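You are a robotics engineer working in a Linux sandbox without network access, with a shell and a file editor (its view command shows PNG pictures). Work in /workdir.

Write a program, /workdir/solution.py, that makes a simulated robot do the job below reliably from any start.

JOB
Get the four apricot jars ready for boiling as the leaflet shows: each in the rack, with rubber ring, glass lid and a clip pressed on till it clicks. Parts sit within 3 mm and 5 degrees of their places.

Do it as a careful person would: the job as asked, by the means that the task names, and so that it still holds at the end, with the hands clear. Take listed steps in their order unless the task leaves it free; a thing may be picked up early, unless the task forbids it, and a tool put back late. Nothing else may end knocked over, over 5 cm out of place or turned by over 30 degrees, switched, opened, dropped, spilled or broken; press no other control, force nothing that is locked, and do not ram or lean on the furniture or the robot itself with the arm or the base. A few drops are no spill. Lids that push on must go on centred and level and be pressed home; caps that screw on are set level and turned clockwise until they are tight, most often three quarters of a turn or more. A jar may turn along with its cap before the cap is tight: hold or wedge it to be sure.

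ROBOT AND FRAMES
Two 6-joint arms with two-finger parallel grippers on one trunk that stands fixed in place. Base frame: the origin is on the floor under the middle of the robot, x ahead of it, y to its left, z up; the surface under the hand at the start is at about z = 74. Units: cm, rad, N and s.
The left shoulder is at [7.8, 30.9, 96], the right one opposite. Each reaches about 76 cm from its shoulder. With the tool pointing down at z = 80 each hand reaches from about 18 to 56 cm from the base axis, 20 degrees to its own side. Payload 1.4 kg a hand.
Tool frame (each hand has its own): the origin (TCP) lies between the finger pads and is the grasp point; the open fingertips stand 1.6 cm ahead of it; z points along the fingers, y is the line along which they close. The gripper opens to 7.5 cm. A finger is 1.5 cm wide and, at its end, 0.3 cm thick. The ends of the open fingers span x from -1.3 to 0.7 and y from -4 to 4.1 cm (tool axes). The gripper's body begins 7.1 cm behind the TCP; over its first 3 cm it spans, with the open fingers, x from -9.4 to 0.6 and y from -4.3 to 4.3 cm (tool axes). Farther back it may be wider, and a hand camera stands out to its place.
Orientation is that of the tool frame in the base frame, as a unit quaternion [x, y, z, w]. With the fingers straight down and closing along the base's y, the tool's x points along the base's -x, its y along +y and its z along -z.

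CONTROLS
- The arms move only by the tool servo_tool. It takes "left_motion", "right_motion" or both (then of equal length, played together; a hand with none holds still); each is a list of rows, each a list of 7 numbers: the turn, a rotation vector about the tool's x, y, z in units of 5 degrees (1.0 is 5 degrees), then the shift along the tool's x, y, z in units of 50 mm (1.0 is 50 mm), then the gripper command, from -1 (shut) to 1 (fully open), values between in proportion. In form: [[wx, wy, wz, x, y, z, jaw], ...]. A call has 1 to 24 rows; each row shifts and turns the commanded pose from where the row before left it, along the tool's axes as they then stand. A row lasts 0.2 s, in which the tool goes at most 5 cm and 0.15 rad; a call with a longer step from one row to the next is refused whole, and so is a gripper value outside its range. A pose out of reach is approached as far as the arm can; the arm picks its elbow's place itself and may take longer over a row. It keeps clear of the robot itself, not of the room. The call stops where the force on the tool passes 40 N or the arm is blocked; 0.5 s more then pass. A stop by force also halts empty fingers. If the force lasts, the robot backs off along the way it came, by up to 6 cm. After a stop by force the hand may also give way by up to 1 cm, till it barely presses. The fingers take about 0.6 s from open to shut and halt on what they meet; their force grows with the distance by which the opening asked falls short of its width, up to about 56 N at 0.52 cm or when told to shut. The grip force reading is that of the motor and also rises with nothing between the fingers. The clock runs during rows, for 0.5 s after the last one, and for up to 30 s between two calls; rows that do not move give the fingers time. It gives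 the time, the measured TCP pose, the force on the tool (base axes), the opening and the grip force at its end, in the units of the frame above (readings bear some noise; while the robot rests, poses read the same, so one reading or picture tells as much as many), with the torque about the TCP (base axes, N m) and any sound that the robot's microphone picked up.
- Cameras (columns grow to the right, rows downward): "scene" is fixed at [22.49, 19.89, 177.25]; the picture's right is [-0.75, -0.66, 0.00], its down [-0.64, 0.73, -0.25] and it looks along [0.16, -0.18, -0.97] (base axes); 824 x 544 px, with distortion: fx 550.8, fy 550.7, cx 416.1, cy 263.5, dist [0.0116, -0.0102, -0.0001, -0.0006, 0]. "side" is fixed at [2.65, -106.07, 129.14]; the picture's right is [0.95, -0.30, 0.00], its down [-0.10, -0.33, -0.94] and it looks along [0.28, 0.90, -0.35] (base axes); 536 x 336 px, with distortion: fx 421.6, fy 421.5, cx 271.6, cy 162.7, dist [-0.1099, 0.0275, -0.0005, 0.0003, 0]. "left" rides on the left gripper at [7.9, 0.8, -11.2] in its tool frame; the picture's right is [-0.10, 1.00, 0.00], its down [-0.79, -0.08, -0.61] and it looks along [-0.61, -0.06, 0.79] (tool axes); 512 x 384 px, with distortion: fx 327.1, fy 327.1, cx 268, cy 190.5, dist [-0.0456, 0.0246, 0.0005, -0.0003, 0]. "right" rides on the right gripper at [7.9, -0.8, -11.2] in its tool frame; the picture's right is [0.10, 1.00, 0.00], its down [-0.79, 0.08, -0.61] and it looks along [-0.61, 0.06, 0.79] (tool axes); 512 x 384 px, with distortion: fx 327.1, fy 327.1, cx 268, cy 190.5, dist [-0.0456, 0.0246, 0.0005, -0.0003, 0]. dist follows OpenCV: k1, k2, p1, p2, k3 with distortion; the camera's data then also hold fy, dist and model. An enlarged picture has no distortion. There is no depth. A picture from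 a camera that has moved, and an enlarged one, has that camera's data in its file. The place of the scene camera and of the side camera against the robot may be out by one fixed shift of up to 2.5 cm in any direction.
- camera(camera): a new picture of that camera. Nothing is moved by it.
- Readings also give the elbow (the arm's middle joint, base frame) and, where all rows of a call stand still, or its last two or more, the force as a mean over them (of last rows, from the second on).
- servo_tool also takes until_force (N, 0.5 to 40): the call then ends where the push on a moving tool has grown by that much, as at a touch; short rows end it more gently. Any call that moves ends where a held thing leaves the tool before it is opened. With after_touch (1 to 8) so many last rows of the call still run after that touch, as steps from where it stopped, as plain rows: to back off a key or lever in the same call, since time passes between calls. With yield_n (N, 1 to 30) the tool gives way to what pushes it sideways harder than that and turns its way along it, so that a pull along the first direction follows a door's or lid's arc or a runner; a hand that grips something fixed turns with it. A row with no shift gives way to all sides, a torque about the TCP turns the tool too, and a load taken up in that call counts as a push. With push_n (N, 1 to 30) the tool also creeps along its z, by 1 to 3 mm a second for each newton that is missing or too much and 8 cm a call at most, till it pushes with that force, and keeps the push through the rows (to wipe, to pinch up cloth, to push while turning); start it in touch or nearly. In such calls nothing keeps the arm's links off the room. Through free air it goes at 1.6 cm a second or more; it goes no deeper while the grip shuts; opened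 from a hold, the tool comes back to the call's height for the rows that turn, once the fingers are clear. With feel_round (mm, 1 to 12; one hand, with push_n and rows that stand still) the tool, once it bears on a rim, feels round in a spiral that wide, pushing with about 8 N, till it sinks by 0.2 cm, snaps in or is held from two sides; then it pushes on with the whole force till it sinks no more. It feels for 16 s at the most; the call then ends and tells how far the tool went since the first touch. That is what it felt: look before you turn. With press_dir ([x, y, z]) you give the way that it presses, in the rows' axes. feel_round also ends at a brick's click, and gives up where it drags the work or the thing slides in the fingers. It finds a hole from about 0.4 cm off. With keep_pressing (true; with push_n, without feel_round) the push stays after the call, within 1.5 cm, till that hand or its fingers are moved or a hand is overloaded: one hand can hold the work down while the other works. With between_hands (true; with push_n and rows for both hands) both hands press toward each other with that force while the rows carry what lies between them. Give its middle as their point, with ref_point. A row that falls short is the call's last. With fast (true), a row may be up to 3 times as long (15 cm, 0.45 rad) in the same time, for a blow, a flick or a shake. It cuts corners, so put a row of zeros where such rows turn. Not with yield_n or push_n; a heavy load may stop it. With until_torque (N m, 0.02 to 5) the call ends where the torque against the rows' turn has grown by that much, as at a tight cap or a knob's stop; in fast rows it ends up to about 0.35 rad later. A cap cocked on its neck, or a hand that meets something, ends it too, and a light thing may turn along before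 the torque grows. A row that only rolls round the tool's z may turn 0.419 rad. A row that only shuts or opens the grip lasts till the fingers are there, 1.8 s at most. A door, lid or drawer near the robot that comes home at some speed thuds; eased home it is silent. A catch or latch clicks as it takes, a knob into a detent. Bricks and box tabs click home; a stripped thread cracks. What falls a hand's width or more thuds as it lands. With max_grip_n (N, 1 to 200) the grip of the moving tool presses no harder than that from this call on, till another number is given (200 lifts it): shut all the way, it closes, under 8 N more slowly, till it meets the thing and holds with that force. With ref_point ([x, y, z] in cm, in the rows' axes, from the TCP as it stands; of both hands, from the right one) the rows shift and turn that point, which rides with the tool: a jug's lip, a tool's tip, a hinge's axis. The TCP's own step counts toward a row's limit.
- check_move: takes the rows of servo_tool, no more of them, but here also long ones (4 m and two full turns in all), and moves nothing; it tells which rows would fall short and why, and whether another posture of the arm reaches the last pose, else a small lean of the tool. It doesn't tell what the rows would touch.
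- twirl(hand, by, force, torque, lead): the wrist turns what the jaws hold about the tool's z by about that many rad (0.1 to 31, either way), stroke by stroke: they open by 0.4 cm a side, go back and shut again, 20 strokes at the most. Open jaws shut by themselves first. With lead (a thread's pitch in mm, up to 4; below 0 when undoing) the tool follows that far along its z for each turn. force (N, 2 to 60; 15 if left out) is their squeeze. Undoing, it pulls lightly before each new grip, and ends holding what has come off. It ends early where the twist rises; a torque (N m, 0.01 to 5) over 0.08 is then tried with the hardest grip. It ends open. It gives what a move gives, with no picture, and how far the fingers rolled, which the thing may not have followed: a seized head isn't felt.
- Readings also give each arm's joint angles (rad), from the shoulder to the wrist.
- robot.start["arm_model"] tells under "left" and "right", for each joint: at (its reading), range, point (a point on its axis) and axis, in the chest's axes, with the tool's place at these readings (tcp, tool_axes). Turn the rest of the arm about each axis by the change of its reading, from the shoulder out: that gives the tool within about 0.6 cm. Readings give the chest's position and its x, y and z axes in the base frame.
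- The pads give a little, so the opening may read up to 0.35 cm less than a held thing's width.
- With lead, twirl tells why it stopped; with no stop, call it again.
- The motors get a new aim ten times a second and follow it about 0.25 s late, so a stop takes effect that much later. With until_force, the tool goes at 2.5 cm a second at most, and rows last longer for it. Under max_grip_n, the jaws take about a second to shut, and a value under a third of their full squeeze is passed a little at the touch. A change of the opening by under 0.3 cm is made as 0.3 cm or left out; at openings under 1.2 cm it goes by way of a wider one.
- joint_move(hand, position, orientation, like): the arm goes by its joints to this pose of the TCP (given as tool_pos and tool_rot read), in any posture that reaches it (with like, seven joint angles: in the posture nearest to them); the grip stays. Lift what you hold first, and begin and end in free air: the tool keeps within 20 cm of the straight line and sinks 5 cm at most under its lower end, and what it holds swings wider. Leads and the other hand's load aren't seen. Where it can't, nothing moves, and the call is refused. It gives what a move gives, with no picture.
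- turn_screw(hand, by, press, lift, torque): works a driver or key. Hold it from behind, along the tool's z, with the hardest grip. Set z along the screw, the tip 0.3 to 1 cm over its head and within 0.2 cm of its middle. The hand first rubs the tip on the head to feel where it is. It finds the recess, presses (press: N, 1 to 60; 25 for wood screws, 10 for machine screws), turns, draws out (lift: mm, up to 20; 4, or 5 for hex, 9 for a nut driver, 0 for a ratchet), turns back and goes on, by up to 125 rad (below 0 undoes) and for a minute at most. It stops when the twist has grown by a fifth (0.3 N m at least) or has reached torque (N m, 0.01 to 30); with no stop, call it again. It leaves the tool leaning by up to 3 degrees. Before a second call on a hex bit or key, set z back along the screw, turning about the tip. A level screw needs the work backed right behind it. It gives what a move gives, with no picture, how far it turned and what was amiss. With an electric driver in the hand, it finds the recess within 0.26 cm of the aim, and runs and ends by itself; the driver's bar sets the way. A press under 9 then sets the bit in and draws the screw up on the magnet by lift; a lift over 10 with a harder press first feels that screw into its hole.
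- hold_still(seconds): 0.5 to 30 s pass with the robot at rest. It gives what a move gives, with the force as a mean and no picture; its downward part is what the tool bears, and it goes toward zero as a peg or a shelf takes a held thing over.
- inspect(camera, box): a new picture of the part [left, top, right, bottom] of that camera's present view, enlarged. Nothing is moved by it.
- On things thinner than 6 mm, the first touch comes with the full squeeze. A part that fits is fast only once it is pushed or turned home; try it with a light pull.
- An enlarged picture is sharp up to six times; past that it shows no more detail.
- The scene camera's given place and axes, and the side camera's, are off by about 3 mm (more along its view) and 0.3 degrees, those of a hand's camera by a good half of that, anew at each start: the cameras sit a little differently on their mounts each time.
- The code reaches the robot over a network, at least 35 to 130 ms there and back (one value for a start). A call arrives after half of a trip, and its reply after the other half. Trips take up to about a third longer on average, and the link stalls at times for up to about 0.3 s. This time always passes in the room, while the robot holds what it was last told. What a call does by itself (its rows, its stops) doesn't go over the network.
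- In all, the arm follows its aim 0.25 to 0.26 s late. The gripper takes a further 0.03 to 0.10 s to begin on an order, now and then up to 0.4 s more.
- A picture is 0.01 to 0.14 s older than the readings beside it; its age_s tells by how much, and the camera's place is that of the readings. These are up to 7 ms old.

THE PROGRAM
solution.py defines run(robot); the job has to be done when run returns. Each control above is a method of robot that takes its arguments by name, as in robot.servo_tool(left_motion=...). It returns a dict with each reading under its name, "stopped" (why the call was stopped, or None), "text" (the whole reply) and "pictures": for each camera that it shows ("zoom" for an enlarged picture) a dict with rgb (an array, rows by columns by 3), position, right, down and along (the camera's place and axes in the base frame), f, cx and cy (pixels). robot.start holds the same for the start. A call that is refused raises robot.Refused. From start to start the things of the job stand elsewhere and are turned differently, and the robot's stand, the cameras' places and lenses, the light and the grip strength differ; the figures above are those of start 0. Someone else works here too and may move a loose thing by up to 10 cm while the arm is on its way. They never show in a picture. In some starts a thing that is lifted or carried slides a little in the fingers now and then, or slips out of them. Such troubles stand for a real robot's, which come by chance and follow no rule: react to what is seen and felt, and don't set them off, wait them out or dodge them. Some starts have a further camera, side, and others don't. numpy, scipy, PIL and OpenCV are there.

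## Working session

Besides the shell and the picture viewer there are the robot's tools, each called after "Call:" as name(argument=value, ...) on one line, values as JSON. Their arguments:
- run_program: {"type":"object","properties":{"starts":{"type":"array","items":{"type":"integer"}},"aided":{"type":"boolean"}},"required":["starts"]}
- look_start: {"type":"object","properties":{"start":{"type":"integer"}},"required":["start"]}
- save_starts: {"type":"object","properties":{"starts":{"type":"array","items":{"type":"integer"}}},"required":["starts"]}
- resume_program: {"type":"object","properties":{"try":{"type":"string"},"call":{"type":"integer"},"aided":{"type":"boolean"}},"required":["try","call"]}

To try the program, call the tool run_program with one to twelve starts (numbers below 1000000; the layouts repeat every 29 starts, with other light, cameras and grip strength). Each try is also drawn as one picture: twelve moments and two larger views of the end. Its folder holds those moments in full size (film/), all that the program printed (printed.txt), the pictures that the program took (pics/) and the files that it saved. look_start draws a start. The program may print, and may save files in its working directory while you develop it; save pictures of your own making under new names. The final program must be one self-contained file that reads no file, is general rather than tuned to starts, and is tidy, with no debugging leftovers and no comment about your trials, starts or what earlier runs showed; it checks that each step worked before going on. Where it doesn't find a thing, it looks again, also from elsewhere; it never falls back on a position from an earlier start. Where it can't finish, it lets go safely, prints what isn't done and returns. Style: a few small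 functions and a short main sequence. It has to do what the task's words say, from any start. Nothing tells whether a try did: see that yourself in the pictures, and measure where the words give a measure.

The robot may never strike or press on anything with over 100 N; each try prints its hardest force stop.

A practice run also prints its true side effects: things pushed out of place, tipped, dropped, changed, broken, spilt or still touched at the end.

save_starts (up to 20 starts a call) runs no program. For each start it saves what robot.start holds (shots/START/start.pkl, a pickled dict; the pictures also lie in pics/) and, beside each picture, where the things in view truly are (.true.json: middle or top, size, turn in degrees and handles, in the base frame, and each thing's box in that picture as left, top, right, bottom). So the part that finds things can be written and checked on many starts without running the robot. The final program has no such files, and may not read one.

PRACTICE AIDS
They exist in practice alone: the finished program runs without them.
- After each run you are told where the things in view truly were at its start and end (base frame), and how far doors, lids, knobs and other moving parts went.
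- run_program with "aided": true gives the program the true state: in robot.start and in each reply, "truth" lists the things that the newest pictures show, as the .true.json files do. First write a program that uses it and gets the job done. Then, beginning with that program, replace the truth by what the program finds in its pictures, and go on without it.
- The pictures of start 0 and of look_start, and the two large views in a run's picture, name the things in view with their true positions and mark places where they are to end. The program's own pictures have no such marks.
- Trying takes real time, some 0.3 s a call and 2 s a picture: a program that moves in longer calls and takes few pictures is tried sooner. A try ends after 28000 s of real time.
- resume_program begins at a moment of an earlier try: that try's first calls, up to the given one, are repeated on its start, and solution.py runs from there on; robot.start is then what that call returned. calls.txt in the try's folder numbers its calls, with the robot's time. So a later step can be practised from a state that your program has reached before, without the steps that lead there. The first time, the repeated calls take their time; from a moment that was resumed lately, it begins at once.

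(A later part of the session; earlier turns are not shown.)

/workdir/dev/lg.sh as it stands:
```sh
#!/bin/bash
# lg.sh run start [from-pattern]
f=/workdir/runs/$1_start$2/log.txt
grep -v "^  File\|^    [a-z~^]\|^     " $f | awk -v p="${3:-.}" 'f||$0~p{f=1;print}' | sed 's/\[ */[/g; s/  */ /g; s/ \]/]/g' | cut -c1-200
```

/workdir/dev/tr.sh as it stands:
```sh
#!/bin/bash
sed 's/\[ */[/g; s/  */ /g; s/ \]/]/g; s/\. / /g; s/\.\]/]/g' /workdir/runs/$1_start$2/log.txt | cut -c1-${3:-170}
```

```bash
cd /workdir && dev/lg.sh 043 15 "PLAN clip" | grep -v " f " | cut -c1-170 | awk 'NR<=150'
```

```text
 490 PLAN clip 2 right [34.4 -21.4 75.5] tilt 98 yaw 46 lean 10 r4.8 t 816 cpu 90
 493 see approach clip s0.52 d [-0.02 0.35 -0.03] r10 tilt 89.6 err [-0.21 -0.07 -0.13] T 90 
 497 see pick clip s0.53 d [0.06 0.07 0.06] r0 tilt 89.7 err [-0.14 0. -0.06] T 90 
 504 lowered miss [0.06 0.02 0.15] [-1.2 0.4 0.] F [-0.4, 0.0, 0.4]
 505 hold right 0.76 miss [-0.03 -0.02 0.14]
 507 load clip #0 s0.40 (0.40) w0.76 d [-0.05 -0.36 0.02] r [1. -1. -0.] tilt 91.9 err [-0.24 0.04 -0.12] T 91
 507 handover [38.52 -9.94 93.63] yaw -15 lean 76 take lean 0.68
 510 load clip #0 s0.39 (0.39) w0.76 d [0.03 -0.01 -0.11] r [-0. 0. -0.] tilt 15.1 err [-0.14 0.01 -0.19] T 15
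 515 see hand_over clip s0.37 d [0.05 -0.4 0.19] r1 tilt 15.8 err [0. -0.5 0.1] T 14 
 521 see hand_over clip s0.21 d [-0.06 1.05 -0.05] r4 tilt 14.4 err [0.02 0.58 0.05] T 14 NONE
 521 TROUBLE/PRINT a clip is not where it was seen
 522 load clip #0 s0.40 (0.40) w0.76 d [-0.03 0. 0.08] r [-1. -0. 0.] tilt 14.4 err [0.13 -0.04 -0.11] T 14
 525 TEXT right hand out of reach, approached as far as the arm can: row 5 (row 5: the arm would meet the other arm; short by 0.7 cm and 0.0 rad)
 534 rack [50.68 6.76 74.9] 1.3 [-1.12 1.27 0.]
 538 SURVEY [('jar', 0, 0), ('ring', 0, 0), ('lid', 0, 0), ('clip', 4, 0)]
 538 PLAN clip 2 right [38. -19.7 75.5] tilt 100 yaw 13 lean 18 r4.9 t 909 cpu 96
 541 see approach clip s0.52 d [0.11 0.07 -0.17] r9 tilt 90.5 err [0.06 -0.03 -0.27] T 90 
 543 see pick clip s0.46 d [-0.08 0.05 0.07] r1 tilt 89.5 err [-0.02 0.02 -0.22] T 90 
 548 lowered miss [0.21 0.03 -0.04] [9.1 2.3 -0.1] F [-0.1, -0.9, 0.0]
 549 hold right 0.76 miss [0.09 0. -0.03]
 551 load clip #0 s0.40 (0.40) w0.76 d [0.03 -0.37 -0.27] r [1. 1. -0.] tilt 99.4 err [-0.17 -0.07 -0.03] T 99
 551 handover [38.78 -1.94 93.62] yaw 1 lean 76 take lean 0.68
 554 load clip #0 s0.42 (0.42) w0.76 d [0.07 -0. 0.26] r [-0. -0. 0.] tilt 15.2 err [-0.06 0.05 -0.16] T 15
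 559 see hand_over clip s0.34 d [-0. -0.31 -0.06] r3 tilt 18.2 err [0.03 -0.4 -0.01] T 15 
 563 see hand_over clip s0.28 d [-0.02 -0.09 0.04] r3 tilt 15.9 err [0.13 -0.45 0.02] T 15 
 568 lowered miss [0.11 -0.13 0.17] [2.6 -0.9 -0.1] F [-0.8, 0.3, 1.0]
 569 hold left 6.53 miss [0.1 -0.13 0.16]
 575 load clip #0 s0.25 (0.25) w6.53 d [0.18 -0.01 -0.18] r [-0. -3. -1.] tilt 6.7 err [0.11 -0.25 -0.07] T 5
 576 see true_seat lid s0.37 d [0.05 0.14 0.] r1 tilt 0.6 err [0.07 -0.15 0.] T 0 
 576 seat d [0.05 0.14 0.]
 578 load clip #0 s0.26 (0.26) w6.53 d [-0.04 -0.02 0.07] r [-0. 1. -0.] tilt 3.7 err [0.16 -0.31 -0.11] T 2
 579 see true_seat lid s0.36 d [0.12 -0.02 -0.12] r2 tilt 0.1 err [0.14 -0.32 -0.12] T 0 
 579 seat d [0.12 -0.02 -0.12]
 585 lowered miss [0.03 0.05 -0.24] [2.9 0.8 0.] F [3.2, -1.0, 0.4]
 587 bear 5 [-0.11 -0.11 -0.2] [3.6, -0.5, 5.7]
 588 bear 8 [-0.13 -0.11 -0.35] [4.6, -1.3, 8.8]
 589 bear 11 [-0.28 -0.13 -0.53] [-0.6, 0.3, 9.7]
 590 bear 14 [-0.29 -0.09 -0.71] [4.2, -0.9, 14.1]
 591 bear 17 [-0.36 -0.08 -0.87] [3.5, -1.4, 17.4]
 592 bear 20 [-0.51 -0.05 -1.18] [3.1, -0.5, 19.4]
 593 SOUND heard: snap
 593 STOP stopped in row 3 (left hand): the arm was blocked; the commanded pose is now the measured one
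 593 bear 23 [-0.23 -0.22 -0.27] [-2.5, 2.4, 2.1]
 594 bear 0 [-0.26 -0.14 -0.22] [-3.2, 1.4, 1.0]
 596 PLAN clip 3 right [35.3 -34.8 74.8] tilt 86 yaw 27 lean 17 r4.7 t 1019 cpu 99
 603 see approach clip s0.55 d [-0.02 -0.02 -0.35] r5 tilt 90.2 
 610 see pick clip s0.48 d [-0.07 -0.1 0.27] r1 tilt 90.7 
 619 lowered miss [0.15 -0.34 -0.24] [13.4 1.2 -0.5] F [0.8, -0.1, -2.0]
 620 hold right 0.76 miss [0.1 -0.34 -0.26]
 622 load clip #0 s0.44 (0.44) w0.76 d [-0.01 -0.35 -0.33] r [1. 0. -0.] tilt 106.9
 622 handover [38.69 -2.08 93.63] yaw -16 lean 77 take lean 0.43
 625 load clip #0 s0.42 (0.42) w0.76 d [-0.02 -0.01 0.03] r [-1. -0. 0.] tilt 15.2
 630 see hand_over clip s0.47 d [0.06 -0.34 -0.07] r1 tilt 16.0 
 633 see hand_over clip s0.42 d [-0.14 0.11 -0.07] r1 tilt 16.1 
 638 lowered miss [-0.06 0.06 0.05] [1.3 1.7 -0.] F [2.3, -1.4, 1.1]
 639 hold left 6.54 miss [-0.03 0.04 0.07]
 645 load clip #0 s0.41 (0.41) w6.54 d [-0.05 -0.01 -0.04] r [0. -1. -1.] tilt 5.1
 646 see true_seat lid s0.40 d [-0.05 -0.24 -0.05] r2 tilt 1.1 err [0.03 -0.14 -0.05] T 0 
 646 seat d [-0.05 -0.24 -0.05]
 652 load clip #0 s0.33 (0.33) w6.54 d [-0.01 -0. 0.02] r [-0. 1. -0.] tilt 3.2
 653 see true_seat lid s0.41 d [0.13 -0.16 0.04] r2 tilt 1.0 err [0.21 -0.06 0.04] T 0 
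 653 seat d [0.13 -0.16 0.04]
 660 TROUBLE/PRINT the left hand met something on its way down
 663 load clip #0 s0.42 (0.42) w6.54 d [0.08 0.02 -0.09] r [0. -1. 0.] tilt 10.4
 671 rack [50.68 6.76 74.9] 1.3 [-1.12 1.27 0.]
 672 id clip False s0.17 [54.42 10.2 82.78] tilt 113
 675 SURVEY [('jar', 0, 0), ('ring', 0, 0), ('lid', 0, 0), ('clip', 3, 0)]
 675 PLAN clip 3 left [35.8 -1.1 75.9] tilt 2 yaw -60 lean 9 r8.4 to [55.6 11.9 84.] yaw -269 lean 9 t 1166 cpu 107
 679 see approach clip s0.55 d [-0.06 -0.26 0.17] r3 tilt 0.9 
 686 see pick clip s0.56 d [0.08 -0.14 0.08] r0 tilt 1.0 
 691 lowered miss [0.19 -0.31 0.49] [1.5 -1.8 -0.1] F [0.3, -1.3, 2.9]
 692 hold left 6.58 miss [0.05 -0.3 0.52]
 697 load clip #0 s0.54 (0.54) w6.58 d [-0.11 -0.06 0.03] r [-3. -0. -1.] tilt 1.5
 698 see true_seat lid s0.37 d [-0.12 -0.05 -0.11] r3 tilt 1.8 err [-0.03 0.05 -0.11] T 0 
 698 seat d [-0.12 -0.05 -0.11]
 703 load clip #0 s0.52 (0.52) w6.58 d [0. 0. 0.01] r [-0. 0. -0.] tilt 2.3
 704 see true_seat lid s0.27 d [0. -0.12 0.11] r3 tilt 1.0 err [0.09 -0.02 0.11] T 0 
 704 seat d [0. -0.12 0.11]
 712 lowered miss [-0.01 0.09 0.13] [0.8 1. 0.] F [-0.6, 0.2, 2.9]
 714 bear 5 [0.04 0.04 0.01] [0.1, -0.6, 5.3]
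 715 bear 8 [-0.04 0.12 -0.14] [-0.1, -0.4, 6.8]
 716 bear 11 [-0.1 0.16 -0.35] [2.8, -0.1, 11.0]
 717 bear 14 [-0.19 0.22 -0.5] [0.6, 0.6, 13.1]
 718 bear 17 [-0.32 0.21 -0.66] [3.3, 0.2, 16.5]
 719 bear 20 [-0.43 0.22 -0.76] [1.2, 0.2, 19.3]
 720 bear 23 [-0.57 0.27 -0.98] [0.7, 0.5, 20.5]
 721 bear 26 [-0.59 0.28 -1.15] [3.5, -1.5, 24.1]
 722 bear 29 [-0.6 0.37 -1.27] [4.2, -1.2, 26.4]
 723 bear 17 [-0.1 0.11 0.05] [-1.1, 0.6, -0.1]
 730 load clip #0 s0.48 (0.48) w6.58 d [0.03 0. -0.01] r [0. -1. -0.] tilt 3.6
 731 see true_seat lid s0.25 d [0.15 -0.02 0.04] r1 tilt 0.9 err [0.13 -0.02 0.04] T 0 
 731 seat d [0.15 -0.02 0.04]
 736 lowered miss [0.12 0.02 -0.] [-1. 1.6 -0.] F [-1.4, 0.7, 0.0]
 738 bear 5 [-0.01 0.07 -0.01] [-1.9, 0.7, 3.7]
 739 bear 8 [0.02 0.08 -0.2] [3.7, 0.1, 8.3]
 740 bear 11 [-0.1 0.14 -0.36] [1.3, -0.1, 10.4]
 741 bear 14 [-0.15 0.19 -0.48] [0.2, 0.5, 12.2]
 742 SOUND heard: snap
 742 bear 17 [-0.31 0.11 -0.6] [2.5, 0.3, 15.9]
 743 bear 10 [-0.2 0.04 0.03] [-5.4, 1.0, -1.8]
 745 PLAN clip 0 right [50.5 -23.9 75.5] tilt 89 yaw -88 lean 13 r4.5 t 1288 cpu 109
 750 see approach clip s0.44 d [-0.23 -0.03 -0.21] r2 tilt 90.4 err [-0.41 0.04 -0.26] T 90 
 757 see pick clip s0.41 d [0.14 0.04 0.24] r0 tilt 90.6 err [-0.27 0.07 -0.04] T 90 
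 766 lowered miss [0.1 -0.61 -0.88] [22.4 7.5 -0.9] F [1.8, 0.6, -0.6]
 767 hold right 0.76 miss [0.21 -0.53 -0.97]
 769 load clip #0 s0.39 (0.39) w0.75 d [-0.1 -0.25 -0.14] r [-1. 0. -3.] tilt 83.3 err [-0.25 0.11 -0.01] T 84
 769 handover [32.42 -3. 99.76] yaw 4 lean 77 take lean 0.34
 772 load clip #0 s0.48 (0.48) w0.73 d [0.01 -0.13 -0.01] r [2. 0. 2.] tilt 15.8 err [-0.04 0.07 -0.14] T 16
 776 see hand_over clip s0.52 d [0.19 -0.27 -0.02] r3 tilt 18.4 err [0.27 -0.23 -0.05] T 16 
 783 see hand_over clip s0.50 d [-0.01 0.02 0.02] r1 tilt 17.5 err [0.35 -0.2 0.07] T 16 
 787 lowered miss [-0.05 0.02 0.33] [1.9 -0.2 0.] F [-0.2, -0.5, 0.5]
 788 hold left 6.55 miss [0.03 -0.01 0.34]
 794 load clip #0 s0.50 (0.50) w6.55 d [0.13 -0.02 -0.13] r [-1. -1. 0.] tilt 6.6 err [-0.11 -0.13 -0.22] T 6
 795 see true_seat lid s0.45 d [-0.19 -0.11 -0.33] r4 tilt 1.4 err [-0.17 -0.14 -0.33] T 0 
 795 seat d [-0.19 -0.11 -0.33]
 801 load clip #0 s0.45 (0.45) w6.55 d [0.02 -0.01 -0.02] r [1. 1. 0.] tilt 4.6 err [0.05 -0.2 -0.08] T 3
 802 see true_seat lid s0.40 d [-0.01 -0.05 -0.05] r0 tilt 0.3 err [0.01 -0.07 -0.05] T 0 
 802 seat d [-0.01 -0.05 -0.05]
 810 lowered miss [-0.1 -0.2 -0.27] [7.1 -3.5 -0.2] F [-1.7, 0.1, 0.5]
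 812 bear 5 [-0.07 -0.03 -0.04] [-0.3, -1.1, 3.0]
 813 bear 8 [-0.1 0.11 -0.28] [0.5, 0.0, 5.3]
 814 bear 11 [-0.15 0.15 -0.4] [-0.3, -0.5, 8.8]
 815 bear 14 [-0.17 0.23 -0.5] [-1.0, 0.1, 10.6]
 816 bear 17 [-0.16 0.28 -0.62] [0.2, -0.6, 14.8]
 817 bear 20 [-0.2 0.32 -0.76] [1.3, -1.0, 18.9]
 818 bear 23 [-0.3 0.44 -0.96] [-0.2, 0.1, 20.3]
 819 bear 26 [-0.34 0.51 -1.16] [2.0, -0.2, 22.8]
 820 bear 29 [-0.38 0.58 -1.36] [-2.2, 0.6, 24.3]
 821 bear 17 [-0.01 0.21 -0.16] [-1.3, 0.9, -0.2]
 826 load clip #0 s0.41 (0.41) w6.55 d [-0.06 -0. -0.03] r [0. 2. 0.] tilt 1.4 err [-0.03 -0.2 0.01] T 3
 827 see true_seat lid s0.41 d [0.1 -0.14 -0.02] r1 tilt 0.2 err [0.01 -0.26 -0.02] T 0 
 827 seat d [0.1 -0.14 -0.02]
 830 lowered miss [0.06 0.01 -0.06] [-1.2 -0.3 0.] F [-2.9, 1.7, 2.9]
 832 bear 5 [-0.01 0.05 -0.03] [1.7, -0.9, 3.2]
 833 bear 8 [-0.07 0.06 -0.22] [2.6, -1.1, 8.3]
 834 bear 11 [-0.11 0.12 -0.33] [0.6, 0.4, 9.6]
 835 bear 14 [-0.17 0.13 -0.44] [1.7, -0.6, 11.9]
 836 SOUND heard: snap
 836 bear 17 [-0.19 0.19 -0.61] [1.5, -0.8, 14.8]
 837 bear 10 [0.01 -0.12 -0.03] [-2.3, -0.2, 0.0]
 839 PLAN clip 1 right [42.3 -27.4 75.5] tilt 90 yaw 37 lean 3 r8.7 to [37.8 -21.8 75.6] yaw -56 lean 3 t 1444 cpu 113
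 846 see approach clip s0.42 d [-0.07 -0.09 -0.39] r2 tilt 88.9 err [-0.18 0. -0.47] T 90 
 852 see pick clip s0.35 d [-0.01 0.02 0.2] r1 tilt 90.3 err [-0.19 0.03 -0.25] T 90 
 859 TROUBLE/PRINT the right hand met something on its way down
 865 rack [50.68 6.76 74.9] 1.3 [-1.12 1.27 0.]
 866 SURVEY [('jar', 0, 0), ('ring', 0, 0), ('lid', 0, 0), ('clip', 1, 0)]
 866 PLAN clip 1 right [42.3 -27.4 75.5] tilt 90 yaw 37 lean 3 r8.6 to [37.8 -21.8 75.6] yaw -56 lean 3 t 1494 cpu 116
 870 see approach clip s0.43 d [-0.04 -0.11 -0.43] r2 tilt 89.5 err [-0.17 -0.02 -0.49] T 90 
 876 see pick clip s0.37 d [0.09 0.05 0.21] r1 tilt 90.3 err [-0.08 0.03 -0.27] T 90 
 883 lowered miss [0.03 -0.1 -0.48] [1.7 1.5 -0.1] F [2.6, 2.6, 0.1]
```

```bash
cd /workdir && dev/tr.sh 043 15 150 | awk '$1>=538 && $1<=549 || $1>=596 && $1<=620 || $1>=745 && $1<=767' | cut -c1-150; echo; dev/tr.sh 043 19 150 | awk '$1>=795 && $1<=813'
```

```text
 538 SURVEY [('jar', 0, 0), ('ring', 0, 0), ('lid', 0, 0), ('clip', 4, 0)]
 538 PLAN clip 2 right [38 -19.7 75.5] tilt 100 yaw 13 lean 18 r4.9 t 909 cpu 96
 540 f travel n19 want [1479 150 543 -661 204 110] short [2 -1 1 -1 5 -3] p [37.75 -19.38 82.76] cmd [7 19 -21 -16 16 -16] F [-2.6, -2.2, 1.6]
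 541 see approach clip s0.52 d [0.11 0.07 -0.17] r9 tilt 90.5 err [0.06 -0.03 -0.27] T 90 
 542 f stroke n4 want [0 104 0 -70 -11 -6] short [-1 -2 -2 5 -1 3] p [37.87 -19.15 79.56] cmd [4 19 -1 -10 -15 -11] F [-0.5, 0.3, 1.7]
 543 see pick clip s0.46 d [-0.08 0.05 0.07] r1 tilt 89.5 err [-0.02 0.02 -0.22] T 90 
 544 f stroke n1 want [0 11 0 -5 -1 4] short [0 -2 -0 -4 3 -1] p [37.66 -19.13 79.11] cmd [5 17 1 -15 -12 11] F [-0.8, -0.1, 1.0]
 545 f trim n1 want [0 0 0 -6 2 -4] short [0 0 1 -2 -0 3] p [37.81 -19.17 79.16] cmd [5 2 2 -16 11 -9] F [0.0, -0.6, 0.5]
 546 f stroke n4 want [0 82 0 -57 -1 6] short [-1 0 -2 4 2 -1] p [37.73 -19.08 76.64] cmd [4 20 -0 -12 -11 10] F [-0.1, -1.0, 0.9]
 547 f trim n1 want [0 0 0 1 4 -1] short [-1 2 1 -18 2 1] p [37.29 -19.25 76.68] cmd [4 3 1 11 13 -9] F [-0.1, -0.7, 0.2]
 548 f trim n1 want [0 0 0 -15 4 1] short [0 0 -0 -8 3 0] p [37.53 -19.19 76.7] cmd [5 2 1 -21 15 10] F [-0.1, -0.9, 0.0]
 548 lowered miss [0.21 0.03 -0.04] [9.1 2.3 -0.1] F [-0.1, -0.9, 0.0]
 549 hold right 0.76 miss [0.09 0 -0.03]
 596 f stroke n4 want [0 -113 0 46 -0 -2] short [-4 -17 6 -7 12 -2] p [55.58 2.65 87.97] cmd [5 -57 18 2 -8 -6] F [3.8, -2.0, -0.8]
 596 PLAN clip 3 right [35.3 -34.8 74.8] tilt 86 yaw 27 lean 17 r4.7 t 1019 cpu 99
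 600 f travel n52 want [1683 -929 796 236 -733 -1033] short [-9 31 -16 -1 6 -6] p [14.52 61.76 100.61] cmd [0 -20 16 -18 -14 -12] F [0.2, 2.0, 0.8]
 602 f travel n23 want [827 6 745 -626 -239 -719] short [-19 31 -29 -3 8 -11] p [32.57 -35.01 82.27] cmd [-14 51 -12 -21 -8 -23] F [-0.6, -0.8, 1.3]
 603 see approach clip s0.55 d [-0.02 -0.02 -0.35] r5 tilt 90.2 
 604 f go n3 want [85 52 -64 -30 109 93] short [-21 28 -17 -6 9 -5] p [34.71 -33.76 82.75] cmd [-16 48 -38 -25 23 5] F [-3.1, -0.4, -0.4]
 605 f stroke n5 want [0 153 0 -112 46 5] short [-12 15 -14 1 1 -9] p [34.76 -34.15 78.93] cmd [-21 48 -10 -21 21 -3] F [0.2, 0.0, 1.8]
 606 f trim n1 want [0 0 0 -12 22 -3] short [-11 2 -8 -5 3 -2] p [34.64 -34.12 78.86] cmd [-20 4 -5 -27 23 -14] F [2.5, -0.2, -1.2]
 607 f trim n1 want [0 0 0 -18 23 4] short [-9 5 -4 -3 4 1] p [34.9 -34.2 78.98] cmd [-18 6 -7 -28 27 1] F [1.7, -1.4, -1.2]
 608 f trim n1 want [0 0 0 -7 20 6] short [-10 3 -2 5 -1 2] p [35.12 -34.28 79.09] cmd [-19 8 -8 -22 24 3] F [3.4, 0.3, -0.8]
 609 f trim n1 want [0 0 0 3 17 7] short [-6 3 -2 -20 3 3] p [34.46 -34.21 79.08] cmd [-15 10 -9 2 28 5] F [2.3, 0.2, -1.3]
 610 see pick clip s0.48 d [-0.07 -0.1 0.27] r1 tilt 90.7 
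 611 f stroke n1 want [0 23 0 -33 22 13] short [-9 3 -1 -1 0 1] p [34.9 -34.31 78.63] cmd [-18 47 -9 -25 27 5] F [0.2, -1.3, 1.2]
 612 f trim n1 want [0 0 0 -0 17 6] short [-9 2 1 1 -2 -8] p [34.98 -34.3 78.74] cmd [-18 11 -8 -23 25 -3] F [2.3, -0.7, 0.4]
 613 f trim n1 want [0 0 0 4 15 -3] short [-9 1 -0 0 -2 -3] p [34.83 -34.3 78.78] cmd [-18 10 -9 8 24 -16] F [2.6, -1.4, -1.2]
 614 f trim n1 want [0 0 0 -3 14 2] short [-9 -0 -1 4 0 -1] p [35.04 -34.26 78.82] cmd [-18 10 -9 -21 25 -2] F [2.2, -0.6, -0.2]
 615 f trim n1 want [0 0 0 3 17 4] short [-9 0 0 -3 0 -2] p [34.84 -34.24 78.85] cmd [-18 10 -8 4 25 -3] F [1.4, -0.5, -1.2]
 616 f stroke n5 want [0 111 0 -84 17 8] short [-11 11 -7 4 3 2] p [34.91 -34.14 76.18] cmd [-20 54 -16 -18 28 -0] F [0.4, -0.3, 2.1]
 617 f stroke n1 want [0 9 0 -8 23 8] short [-12 4 -2 2 -0 2] p [34.94 -34.12 76.09] cmd [-21 55 -16 -17 27 1] F [-0.1, -0.6, 1.6]
 618 f trim n1 want [0 0 0 1 23 9] short [-9 0 1 -7 2 -1] p [34.71 -34.14 76.16] cmd [-18 10 -14 -2 29 -1] F [1.1, -1.2, -2.1]
 619 f trim n1 want [0 0 0 -5 19 4] short [-12 1 -0 -5 -3 -4] p [34.71 -34.12 76.25] cmd [-21 10 -15 -22 26 -4] F [0.8, -0.1, -2.0]
 619 lowered miss [0.15 -0.34 -0.24] [13.4 1.2 -0.5] F [0.8, -0.1, -2.0]
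 620 hold right 0.76 miss [0.1 -0.34 -0.26]
 745 f stroke n4 want [0 -119 0 45 0 -1] short [1 0 17 11 6 -1] p [55.91 11.51 89.41] cmd [-3 -35 13 14 -10 -12] F [5.2, -0.9, 0.2]
 745 PLAN clip 0 right [50.5 -23.9 75.5] tilt 89 yaw -88 lean 13 r4.5 t 1288 cpu 109
 747 f travel n27 want [1567 -832 715 -28 -127 1852] short [5 -18 3 10 2 13] p [15.37 62.24 99.64] cmd [14 12 -21 -12 19 21] F [-0.6, -3.0, -1.6]
 749 f travel n21 want [1227 581 -208 -79 234 1685] short [-10 2 -15 5 24 9] p [50.31 -23.22 82.63] cmd [-19 53 -47 14 1 6] F [-3.4, -0.4, -0.3]
 750 see approach clip s0.44 d [-0.23 -0.03 -0.21] r2 tilt 90.4 err [-0.41 0.04 -0.26] T 90 
 751 f go n2 want [5 18 -35 34 46 22] short [-11 5 -17 5 1 4] p [50.1 -23.3 82.48] cmd [-20 56 -50 15 28 1] F [-4.2, -1.5, -0.4]
 752 f stroke n3 want [0 66 0 -49 29 16] short [-12 9 -16 18 1 2] p [50.53 -23.19 79.67] cmd [-21 60 -27 -2 29 2] F [0.8, 0.1, 1.7]
 753 f trim n1 want [0 0 0 2 30 14] short [-11 2 -2 -2 1 -0] p [50.39 -23.22 79.72] cmd [-20 12 -13 11 29 2] F [3.8, -0.4, -0.3]
 754 f trim n1 want [0 0 0 -1 28 11] short [-10 0 -5 1 4 -0] p [50.42 -23.2 79.64] cmd [-19 10 -18 -7 32 1] F [2.6, -0.1, -0.8]
 755 f trim n1 want [0 0 0 0 28 10] short [-11 -0 -1 0 -2 4] p [50.4 -23.23 79.64] cmd [-20 10 -18 -7 29 6] F [3.3, 0.2, -0.2]
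 756 f trim n1 want [0 0 0 1 24 16] short [-10 1 -2 1 2 -1] p [50.43 -23.13 79.7] cmd [-19 12 -19 -7 32 3] F [3.8, 0.7, -1.0]
 757 see pick clip s0.41 d [0.14 0.04 0.24] r0 tilt 90.6 err [-0.27 0.07 -0.04] T 90 
 758 f stroke n1 want [0 10 0 -13 28 12] short [-12 6 -1 -7 -1 -5] p [50.58 -23.05 79.59] cmd [-21 57 -19 -14 31 -1] F [0.0, -0.6, 2.2]
 759 f trim n1 want [0 0 0 -0 30 8] short [-11 2 1 -2 3 3] p [50.65 -22.97 79.8] cmd [-20 13 -18 -14 34 3] F [1.9, 0.4, -0.1]
 760 f trim n1 want [0 0 0 5 32 16] short [-9 -0 1 3 3 1] p [50.65 -23.04 79.91] cmd [-18 11 -18 14 36 3] F [3.6, 0.7, -0.2]
 761 f trim n1 want [0 0 0 4 27 12] short [-11 -1 -0 -12 1 -6] p [50.37 -23.03 79.98] cmd [-20 10 -18 2 35 -3] F [0.7, 0.1, -0.5]
 762 f trim n1 want [0 0 0 -5 29 7] short [-11 0 -0 -2 -1 1] p [50.57 -22.97 80.12] cmd [-20 11 -18 -14 35 -1] F [1.9, -0.2, -0.6]
 763 f stroke n5 want [0 82 0 -52 27 22] short [-13 5 -3 -2 -3 -1] p [50.51 -22.91 76.91] cmd [-22 56 -21 -15 32 -2] F [-0.8, -0.3, 2.0]
 764 f stroke n1 want [0 8 0 -2 30 16] short [-14 8 -1 3 -0 3] p [50.7 -22.74 77.05] cmd [-23 59 -21 -11 33 1] F [1.1, -0.4, 0.9]
 765 f trim n1 want [0 0 0 13 36 21] short [-12 1 0 7 3 -0] p [50.67 -22.74 77.3] cmd [-21 12 -21 12 36 -0] F [2.3, 0.7, -0.8]
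 766 f trim n1 want [0 0 0 15 35 16] short [-14 0 0 -2 -2 1] p [50.47 -22.77 77.56] cmd [-23 11 -20 8 33 1] F [1.8, 0.6, -0.6]
 766 lowered miss [0.1 -0.61 -0.88] [22.4 7.5 -0.9] F [1.8, 0.6, -0.6]
 767 hold right 0.76 miss [0.21 -0.53 -0.97]

 795 bear 17 [-0.36 -0.07 -0.74] [-0.6, -0.7, 17.2]
 796 bear 20 [-0.41 -0.12 -0.91] [-0.4, -0.6, 18.3]
 797 STOP stopped in row 3 (left hand): the arm was blocked; the commanded pose is now the measured one
 797 bear 23 [-0.1 -0.16 -0.15] [-0.5, -0.9, 6.0]
 798 bear 0 [-0.03 -0.06 -0.06] [-0.2, -0.4, 4.4]
 799 f stroke n4 want [0 -91 0 39 -0 -0] short [-8 -18 -3 -9 -9 0] p [62.09 32.28 87.16] cmd [6 -53 11 7 11 -7] F [2.9, 0.6, -0.3]
 800 f stroke n1 want [0 5 0 -12 24 -16] short [-12 -15 -14 2 -1 -8] p [61.8 32.44 85.75] cmd [2 13 -2 -22 19 -16] F [0.1, -0.9, 0.9]
 801 f trim n1 want [0 0 0 -25 36 -17] short [-9 -0 -7 1 3 -1] p [62.15 32.35 85.84] cmd [4 3 -4 -21 22 -14] F [1.3, -0.4, 1.7]
 802 f trim n1 want [0 0 0 -9 32 -9] short [-10 -0 -1 -9 1 -3] p [62.12 32.34 85.91] cmd [4 3 -3 -30 22 -17] F [-0.6, 0.5, 0.6]
 803 f trim n1 want [0 0 0 -11 32 -12] short [-10 -0 0 -0 -2 -2] p [62.33 32.31 86.13] cmd [3 3 -2 -28 20 -19] F [-0.1, -0.4, 1.1]
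 804 f trim n1 want [0 0 0 -2 31 -12] short [-10 -1 1 0 3 3] p [62.35 32.36 86.23] cmd [3 2 -2 -27 24 -15] F [-1.2, 0.7, 1.1]
 805 load clip #0 s0.38 (0.38) w6.55 d [-0.04 -0.01 0.03] r [-1 1 -0] tilt 13.6
 806 see true_seat lid s0.38 d [0.18 0.39 0.01] r2 tilt 0.2 err [0.26 0.21 0.01] T 0 
 806 seat d [0.18 0.39 0.01]
 807 f stroke n1 want [0 -1 0 -9 33 6] short [-8 2 4 3 2 -8] p [62.71 32.44 86.86] cmd [5 -45 2 -25 25 7] F [4.5, 0.3, -0.2]
 808 f trim n1 want [0 0 0 6 29 -13] short [-10 -3 -2 1 1 -3] p [62.44 32.44 86.7] cmd [4 -1 -2 11 25 -19] F [0.4, -0.3, 0.0]
 809 f trim n1 want [0 0 0 -4 33 -13] short [-10 -1 0 -5 6 -2] p [62.38 32.47 86.82] cmd [4 1 -1 -30 31 -20] F [-0.4, -0.1, 0.5]
 810 f trim n1 want [0 0 0 -8 37 -12] short [-9 -0 0 3 1 4] p [62.59 32.36 87.16] cmd [4 2 -0 -25 30 -16] F [0.3, 0.2, 1.4]
 811 f trim n1 want [0 0 0 1 31 -7] short [-8 -1 1 -2 -2 7] p [62.45 32.21 87.32] cmd [6 1 1 8 28 -10] F [1.2, -0.3, 1.2]
 812 f stroke n6 want [0 80 0 -44 28 9] short [-17 42 6 61 -47 6] p [64.19 32.35 86.88] cmd [-4 70 6 35 -18 15] F [-4.5, 0.5, 8.8]
 813 f stroke n4 want [0 55 0 54 13 -9] short [-22 25 22 82 -11 -6] p [64.92 33.35 86.52] cmd [-8 67 26 91 4 -18] F [-3.0, 1.2, 9.2]
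 813 TROUBLE/PRINT the left hand met something on its way down
```

```bash
cd /workdir && p(){ dev/tr.sh 043 $1 150 | awk -v a=$2 -v b=$3 '$1>=a && $1<=b' | sed 's/ cmd \[[^]]*\]//' | cut -c1-140; echo; }; p 4 640 655; p 4 690 704; p 9 655 668; p 9 945 960; p 9 994 1006; p 23 532 549
```

```text
 640 bear 17 [-0.2 0.03 -0.29] [0.6, 0.0, 15.7]
 641 bear 20 [-0.22 0.08 -0.39] [0.9, -0.7, 16.4]
 642 bear 23 [-0.36 0.05 -0.51] [1.5, -0.1, 20.6]
 643 bear 26 [-0.51 0.16 -0.69] [0.1, 0.9, 23.0]
 644 bear 29 [-0.56 0.13 -0.78] [0.8, -1.0, 27.1]
 645 bear 17 [-0.07 -0.07 0.1] [1.2, -0.7, 3.7]
 646 f stroke n4 want [0 -108 0 41 -0 -0] short [-2 -3 4 5 -2 -1] p [50.87 13.08 87.83] F [3.4, -1.1, -0.3]
 647 f stroke n1 want [0 23 0 1 -2 1] short [0 5 -4 4 -0 1] p [50.72 13.22 86.96] F [-0.3, -1.4, 0.2]
 648 load clip #0 s0.47 (0.47) w6.62 d [0 0 0.02] r [-0 -1 0] tilt 3.1 err [-0.01 -0.05 -0.07] T 4
 649 see true_seat lid s0.32 d [0.1 0.18 0.1] r0 tilt 0.1 err [0.04 0.01 0.1] T 0 
 649 seat d [0.1 0.18 0.1]
 650 f stroke n1 want [0 10 0 -9 3 -6] short [-0 3 -1 -0 1 -1] p [50.82 13.09 86.66] F [-0.2, 0.1, 0.5]
 651 f stroke n5 want [0 74 0 -31 2 -1] short [-1 46 3 -16 -3 6] p [50.97 13.01 85.59] F [-5.5, 1.9, 9.9]
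 652 f stroke n3 want [0 48 0 -12 0 6] short [-1 38 15 -25 -2 5] p [51.03 12.99 85.53] F [-5.1, 0.5, 12.6]
 652 TROUBLE/PRINT the left hand met something on its way down
 654 f stroke n5 want [0 -154 0 41 -0 -1] short [-0 2 -0 -6 -2 -5] p [50.91 13 92.08] F [3.6, -0.7, 0.5]
 655 load clip #0 s0.48 (0.48) w6.58 d [-0.04 -0.02 0.1] r [-1 0 -0] tilt 9.4 err [-0.1 -0.25 -0.02] T 9

 690 f travel n18 want [560 -67 -322 444 518 1439] short [4 -5 -9 6 -1 5] p [50.39 12.54 91.21] F [-4.4, 1.9, -1.0]
 691 load clip #4 s0.34 (0.12) w6.61 d [0.1 0.14 0.3] r [13 0 -3] tilt 7.8 err [0.07 -0.25 -0.1] T 8
 692 see true_seat lid s0.41 d [0.14 0.02 -0.01] r3 tilt 2.0 err [0.09 -0.05 -0.01] T 0 
 692 seat d [0.14 0.02 -0.01]
 693 f stroke n3 want [0 66 0 -15 -26 7] short [0 -11 -7 11 5 -4] p [50.65 13.07 87.82] F [-1.5, 0.2, 2.4]
 694 f trim n1 want [0 0 0 -1 5 -3] short [0 1 2 -2 1 0] p [50.62 12.93 87.91] F [1.8, -0.7, 2.6]
 695 load clip #0 s0.44 (0.44) w6.61 d [0.06 0.02 -0.04] r [1 1 1] tilt 11.6 err [0.05 -0.2 0.02] T 11
 696 see true_seat lid s0.25 d [0.02 -0.1 -0.37] r7 tilt 7.1 err [-0.03 -0.18 -0.37] T 0 
 696 seat d [0.02 -0.1 -0.37]
 697 f stroke n1 want [0 5 0 -3 9 -20] short [0 3 -1 1 6 -6] p [50.57 12.89 87.79] F [-2.0, 2.1, 4.0]
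 698 f trim n1 want [0 0 0 0 6 -6] short [0 2 1 1 5 4] p [50.59 12.84 87.9] F [0.5, -0.2, 3.3]
 699 f trim n1 want [0 0 0 2 5 3] short [-1 0 -0 -0 4 -0] p [50.52 12.88 87.91] F [0.7, -0.6, 1.3]
 700 f trim n1 want [0 0 0 -1 5 -0] short [1 0 0 -1 5 -1] p [50.52 12.84 87.92] F [1.0, -1.1, 0.8]
 701 f stroke n5 want [0 76 0 -28 3 -0] short [-2 50 1 50 3 -11] p [52.17 12.24 86.97] F [-2.8, 1.2, 9.5]
 702 f stroke n3 want [0 50 0 50 7 -9] short [-1 39 19 30 7 -6] p [52.13 12.27 86.93] F [-3.3, 1.0, 10.4]
 702 TROUBLE/PRINT the left hand met something on its way down
 704 f stroke n5 want [0 -148 0 32 -0 0] short [-0 4 -11 -19 -25 -0] p [51.35 12.16 93.17] F [4.1, -1.8, -0.2]

 655 f stroke n4 want [0 -82 0 38 0 0] short [-6 -4 -20 -14 -22 6] p [60.8 5.82 87] F [4.9, -2.4, -0.1]
 656 f stroke n1 want [0 4 0 -18 14 -20] short [-4 -1 -7 0 -7 0] p [60.86 5.55 86.55] F [-1.8, -0.5, 1.1]
 657 f trim n1 want [0 0 0 -6 5 -4] short [-2 4 -7 2 -3 5] p [60.93 5.48 86.61] F [-4.3, 1.9, 0.3]
 658 f trim n1 want [0 0 0 -3 5 4] short [-3 -1 3 3 -4 0] p [61.12 5.45 86.69] F [-1.2, 0.5, 0.5]
 659 f trim n1 want [0 0 0 9 7 -5] short [-1 0 -1 -19 3 3] p [60.59 5.64 86.44] F [-3.9, 2.8, -0.6]
 660 f trim n1 want [0 0 0 -23 5 4] short [-2 -3 15 -18 1 3] p [60.91 5.53 86.79] F [-5.2, 1.5, 0.7]
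 661 load clip #0 s0.34 (0.34) w6.56 d [0.03 -0 -0.03] r [-1 0 -0] tilt 9.1 err [-0.05 -0.14 -0.12] T 10
 662 see true_seat lid s0.40 d [-0.05 0.09 -0.16] r1 tilt 0.7 err [-0.01 -0.16 -0.16] T 0 
 662 seat d [-0.05 0.09 -0.16]
 663 f stroke n1 want [0 7 0 -0 6 18] short [-1 -3 -0 2 -2 3] p [60.84 5.54 86.24] F [-5.9, 2.4, 2.4]
 664 f stroke n4 want [0 52 0 -27 2 6] short [-2 42 -5 25 1 -8] p [61.76 5.31 86.01] F [-7.8, 2.8, 8.6]
 665 f stroke n3 want [0 40 0 24 9 -12] short [-1 23 32 7 8 -7] p [61.97 5.23 86] F [-0.1, -0.2, 12.0]
 665 TROUBLE/PRINT the left hand met something on its way down
 667 f stroke n5 want [0 -116 0 34 -0 0] short [-5 -24 16 -21 -12 4] p [61.79 5.44 91.43] F [3.1, -0.8, -0.1]
 668 load clip #0 s0.34 (0.34) w6.56 d [-0.15 0 0.17] r [2 -1 2] tilt 10.5 err [0.29 -0.15 0.18] T 11

 945 load clip #0 s0.39 (0.39) w6.56 d [0.13 0 -0.15] r [-0 1 -0] tilt 5.2 err [-0.06 0.11 -0.09] T 5
 946 see true_seat lid s0.38 d [0.08 0.2 -0.2] r2 tilt 1.1 err [0.03 0.08 -0.2] T 0 
 946 seat d [0.08 0.2 -0.2]
 947 f go n2 want [10 -3 10 -19 -5 2] short [-1 15 -17 5 -3 -3] p [50.73 5.3 91.03] F [4.7, -3.0, -0.2]
 948 f stroke n5 want [0 90 0 -32 -1 -2] short [-3 2 -8 -0 -0 1] p [50.75 5.47 86.68] F [-2.0, 1.0, 0.6]
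 949 f trim n1 want [0 0 0 -9 10 -1] short [-1 3 0 -10 -5 -0] p [50.69 5.3 86.8] F [0.5, -1.1, 0.6]
 950 f trim n1 want [0 0 0 -8 -2 -0] short [-2 -1 1 4 0 -0] p [51 5.22 86.87] F [1.6, -0.5, -0.2]
 951 f trim n1 want [0 0 0 8 5 -0] short [-0 1 0 -1 -0 -0] p [50.86 5.22 86.86] F [1.3, -1.6, -0.2]
 952 load clip #0 s0.32 (0.32) w6.56 d [-0.06 -0.01 0.07] r [0 0 1] tilt 3.2 err [0.08 -0.03 0.09] T 3
 953 see true_seat lid s0.39 d [0.05 0.03 0.09] r2 tilt 0.8 err [-0 -0.09 0.09] T 0 
 953 seat d [0.05 0.03 0.09]
 954 f stroke n1 want [0 3 0 -1 7 -21] short [-2 2 -3 3 1 -6] p [50.77 5.18 86.71] F [-1.2, -0.2, 0.4]
 955 f trim n1 want [0 0 0 -4 5 -7] short [-2 1 2 -5 -3 2] p [50.77 5.06 86.82] F [1.9, -0.7, 0.7]
 956 f stroke n5 want [0 66 0 -31 2 5] short [1 45 0 -13 1 -4] p [50.95 4.95 85.92] F [-6.2, 3.2, 8.0]
 957 f stroke n3 want [0 45 0 -13 -0 -6] short [-0 43 2 -12 0 -2] p [51.02 4.92 85.87] F [-5.1, 2.0, 9.6]
 957 TROUBLE/PRINT the left hand met something on its way down
 959 f stroke n5 want [0 -137 0 41 0 0] short [-2 10 13 1 -3 1] p [51.61 4.71 93.31] F [3.0, -2.2, -0.8]
 960 load clip #0 s0.37 (0.37) w6.56 d [0.06 -0 -0.08] r [-1 -0 -1] tilt 10.3 err [-0.04 0.02 0.2] T 10

 994 see true_seat lid s0.36 d [0.11 0.08 -0.14] r3 tilt 1.0 err [-0.14 0.16 -0.14] T 0 
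 994 seat d [0.11 0.08 -0.14]
 995 f stroke n4 want [0 77 0 -37 -16 -12] short [-1 -8 -2 10 -5 -7] p [50.5 4.94 86.33] F [-0.6, 1.6, 0.3]
 996 f trim n1 want [0 0 0 7 -2 -8] short [-0 2 0 6 1 5] p [50.54 4.95 86.43] F [1.5, -2.1, -0.1]
 997 f trim n1 want [0 0 0 7 4 7] short [-0 0 -0 -2 -1 1] p [50.41 5 86.36] F [2.1, -0.8, 1.6]
 998 load clip #0 s0.28 (0.28) w6.56 d [0.12 -0.01 -0.17] r [0 0 0] tilt 3.0 err [0.02 0.01 -0.06] T 3
 999 see true_seat lid s0.29 d [0.36 -0.06 -0.17] r2 tilt 0.2 err [0.1 0.02 -0.17] T 0 
 999 seat d [0.36 -0.06 -0.17]
1000 f stroke n1 want [0 9 0 -30 -12 -1] short [-1 -0 -2 -5 -1 -2] p [50.8 4.99 86.1] F [-0.5, 0.2, 0.6]
1001 f trim n1 want [0 0 0 -7 2 -4] short [-0 -0 -0 3 -1 -3] p [50.95 4.86 86.17] F [-0.2, -0.5, 0.2]
1002 f stroke n5 want [0 65 0 -30 1 -1] short [0 42 -1 14 21 1] p [51.65 4.76 85.53] F [-5.6, 3.2, 8.5]
1003 f stroke n3 want [0 42 0 15 20 -0] short [-0 39 1 17 18 1] p [51.67 4.71 85.44] F [-5.0, 3.1, 9.0]
1003 TROUBLE/PRINT the left hand met something on its way down
1005 f stroke n5 want [0 -141 0 50 0 2] short [-2 -1 -2 -15 -25 -1] p [51.3 4.64 91.49] F [2.9, -1.9, -0.3]
1006 load clip #2 s0.30 (0.23) w6.56 d [-0.18 -0 0.18] r [-0 -1 -0] tilt 9.3 err [0.29 -0.04 0.11] T 9

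 532 f stroke n4 want [0 -120 0 48 -0 -0] short [-3 -3 4 -13 -6 0] p [44.93 15.78 88.32] F [1.7, 0.1, 0.3]
 533 f stroke n2 want [0 31 0 -7 13 -5] short [-3 -1 -3 -4 -7 -4] p [44.58 15.68 87.05] F [-2.0, -0.1, 0.4]
 534 f trim n1 want [0 0 0 -8 1 -4] short [-6 1 0 -7 -4 0] p [44.66 15.82 87.1] F [-0.9, 0.2, -0.2]
 535 f trim n1 want [0 0 0 -7 11 1] short [-1 -1 1 6 4 -1] p [44.95 15.65 87.18] F [-0.3, 0.0, -0.7]
 536 f trim n1 want [0 0 0 8 7 -0] short [-5 -0 -0 7 -5 -0] p [44.93 15.65 87.19] F [-0.1, -0.2, -0.2]
 537 f trim n1 want [0 0 0 7 7 0] short [-1 -0 -0 -4 4 -1] p [44.71 15.73 87.13] F [-0.8, 0.8, 0.4]
 538 load clip #0 s0.47 (0.47) w6.55 d [-0 -0.01 -0.04] r [-1 -0 0] tilt 8.6 err [0.08 -0.04 0.05] T 9
 539 see true_seat lid s0.51 d [0.08 0.17 0] r3 tilt 0.4 err [0.09 -0.03 0] T 0 
 539 seat d [0.08 0.17 0]
 540 f stroke n1 want [0 12 0 -10 12 2] short [-5 -3 -0 -4 -2 2] p [44.68 15.7 86.57] F [-1.7, 0.3, 1.5]
 541 f trim n1 want [0 0 0 -5 11 5] short [-2 2 1 -5 1 -1] p [44.69 15.63 86.67] F [-1.6, -0.4, -1.0]
 542 f trim n1 want [0 0 0 -3 6 -1] short [-2 1 -1 11 -0 4] p [44.98 15.47 86.76] F [0.7, -0.3, 1.0]
 543 f trim n1 want [0 0 0 11 3 4] short [-1 -0 0 2 3 3] p [44.81 15.55 86.72] F [1.1, -0.3, -0.1]
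 544 f trim n1 want [0 0 0 2 4 1] short [-0 -0 0 2 2 0] p [44.8 15.53 86.73] F [1.6, -0.2, 0.2]
 545 f stroke n5 want [0 80 0 -34 4 9] short [-5 59 13 -32 0 -0] p [45.11 15.61 86.28] F [-6.9, 2.5, 16.0]
 546 f stroke n3 want [0 68 0 -16 14 2] short [-7 58 11 -23 -1 -2] p [45.25 15.63 86.25] F [-5.8, 2.6, 18.5]
 546 TROUBLE/PRINT the left hand met something on its way down
 548 f stroke n5 want [0 -171 0 47 -0 -1] short [-6 -0 -3 2 -6 -1] p [45.34 15.78 92.66] F [3.1, -1.5, 1.0]
 549 load clip #0 s0.42 (0.42) w6.53 d [-0.01 -0 -0] r [-0 1 -0] tilt 14.1 err [0.16 -0.02 0.12] T 14
```

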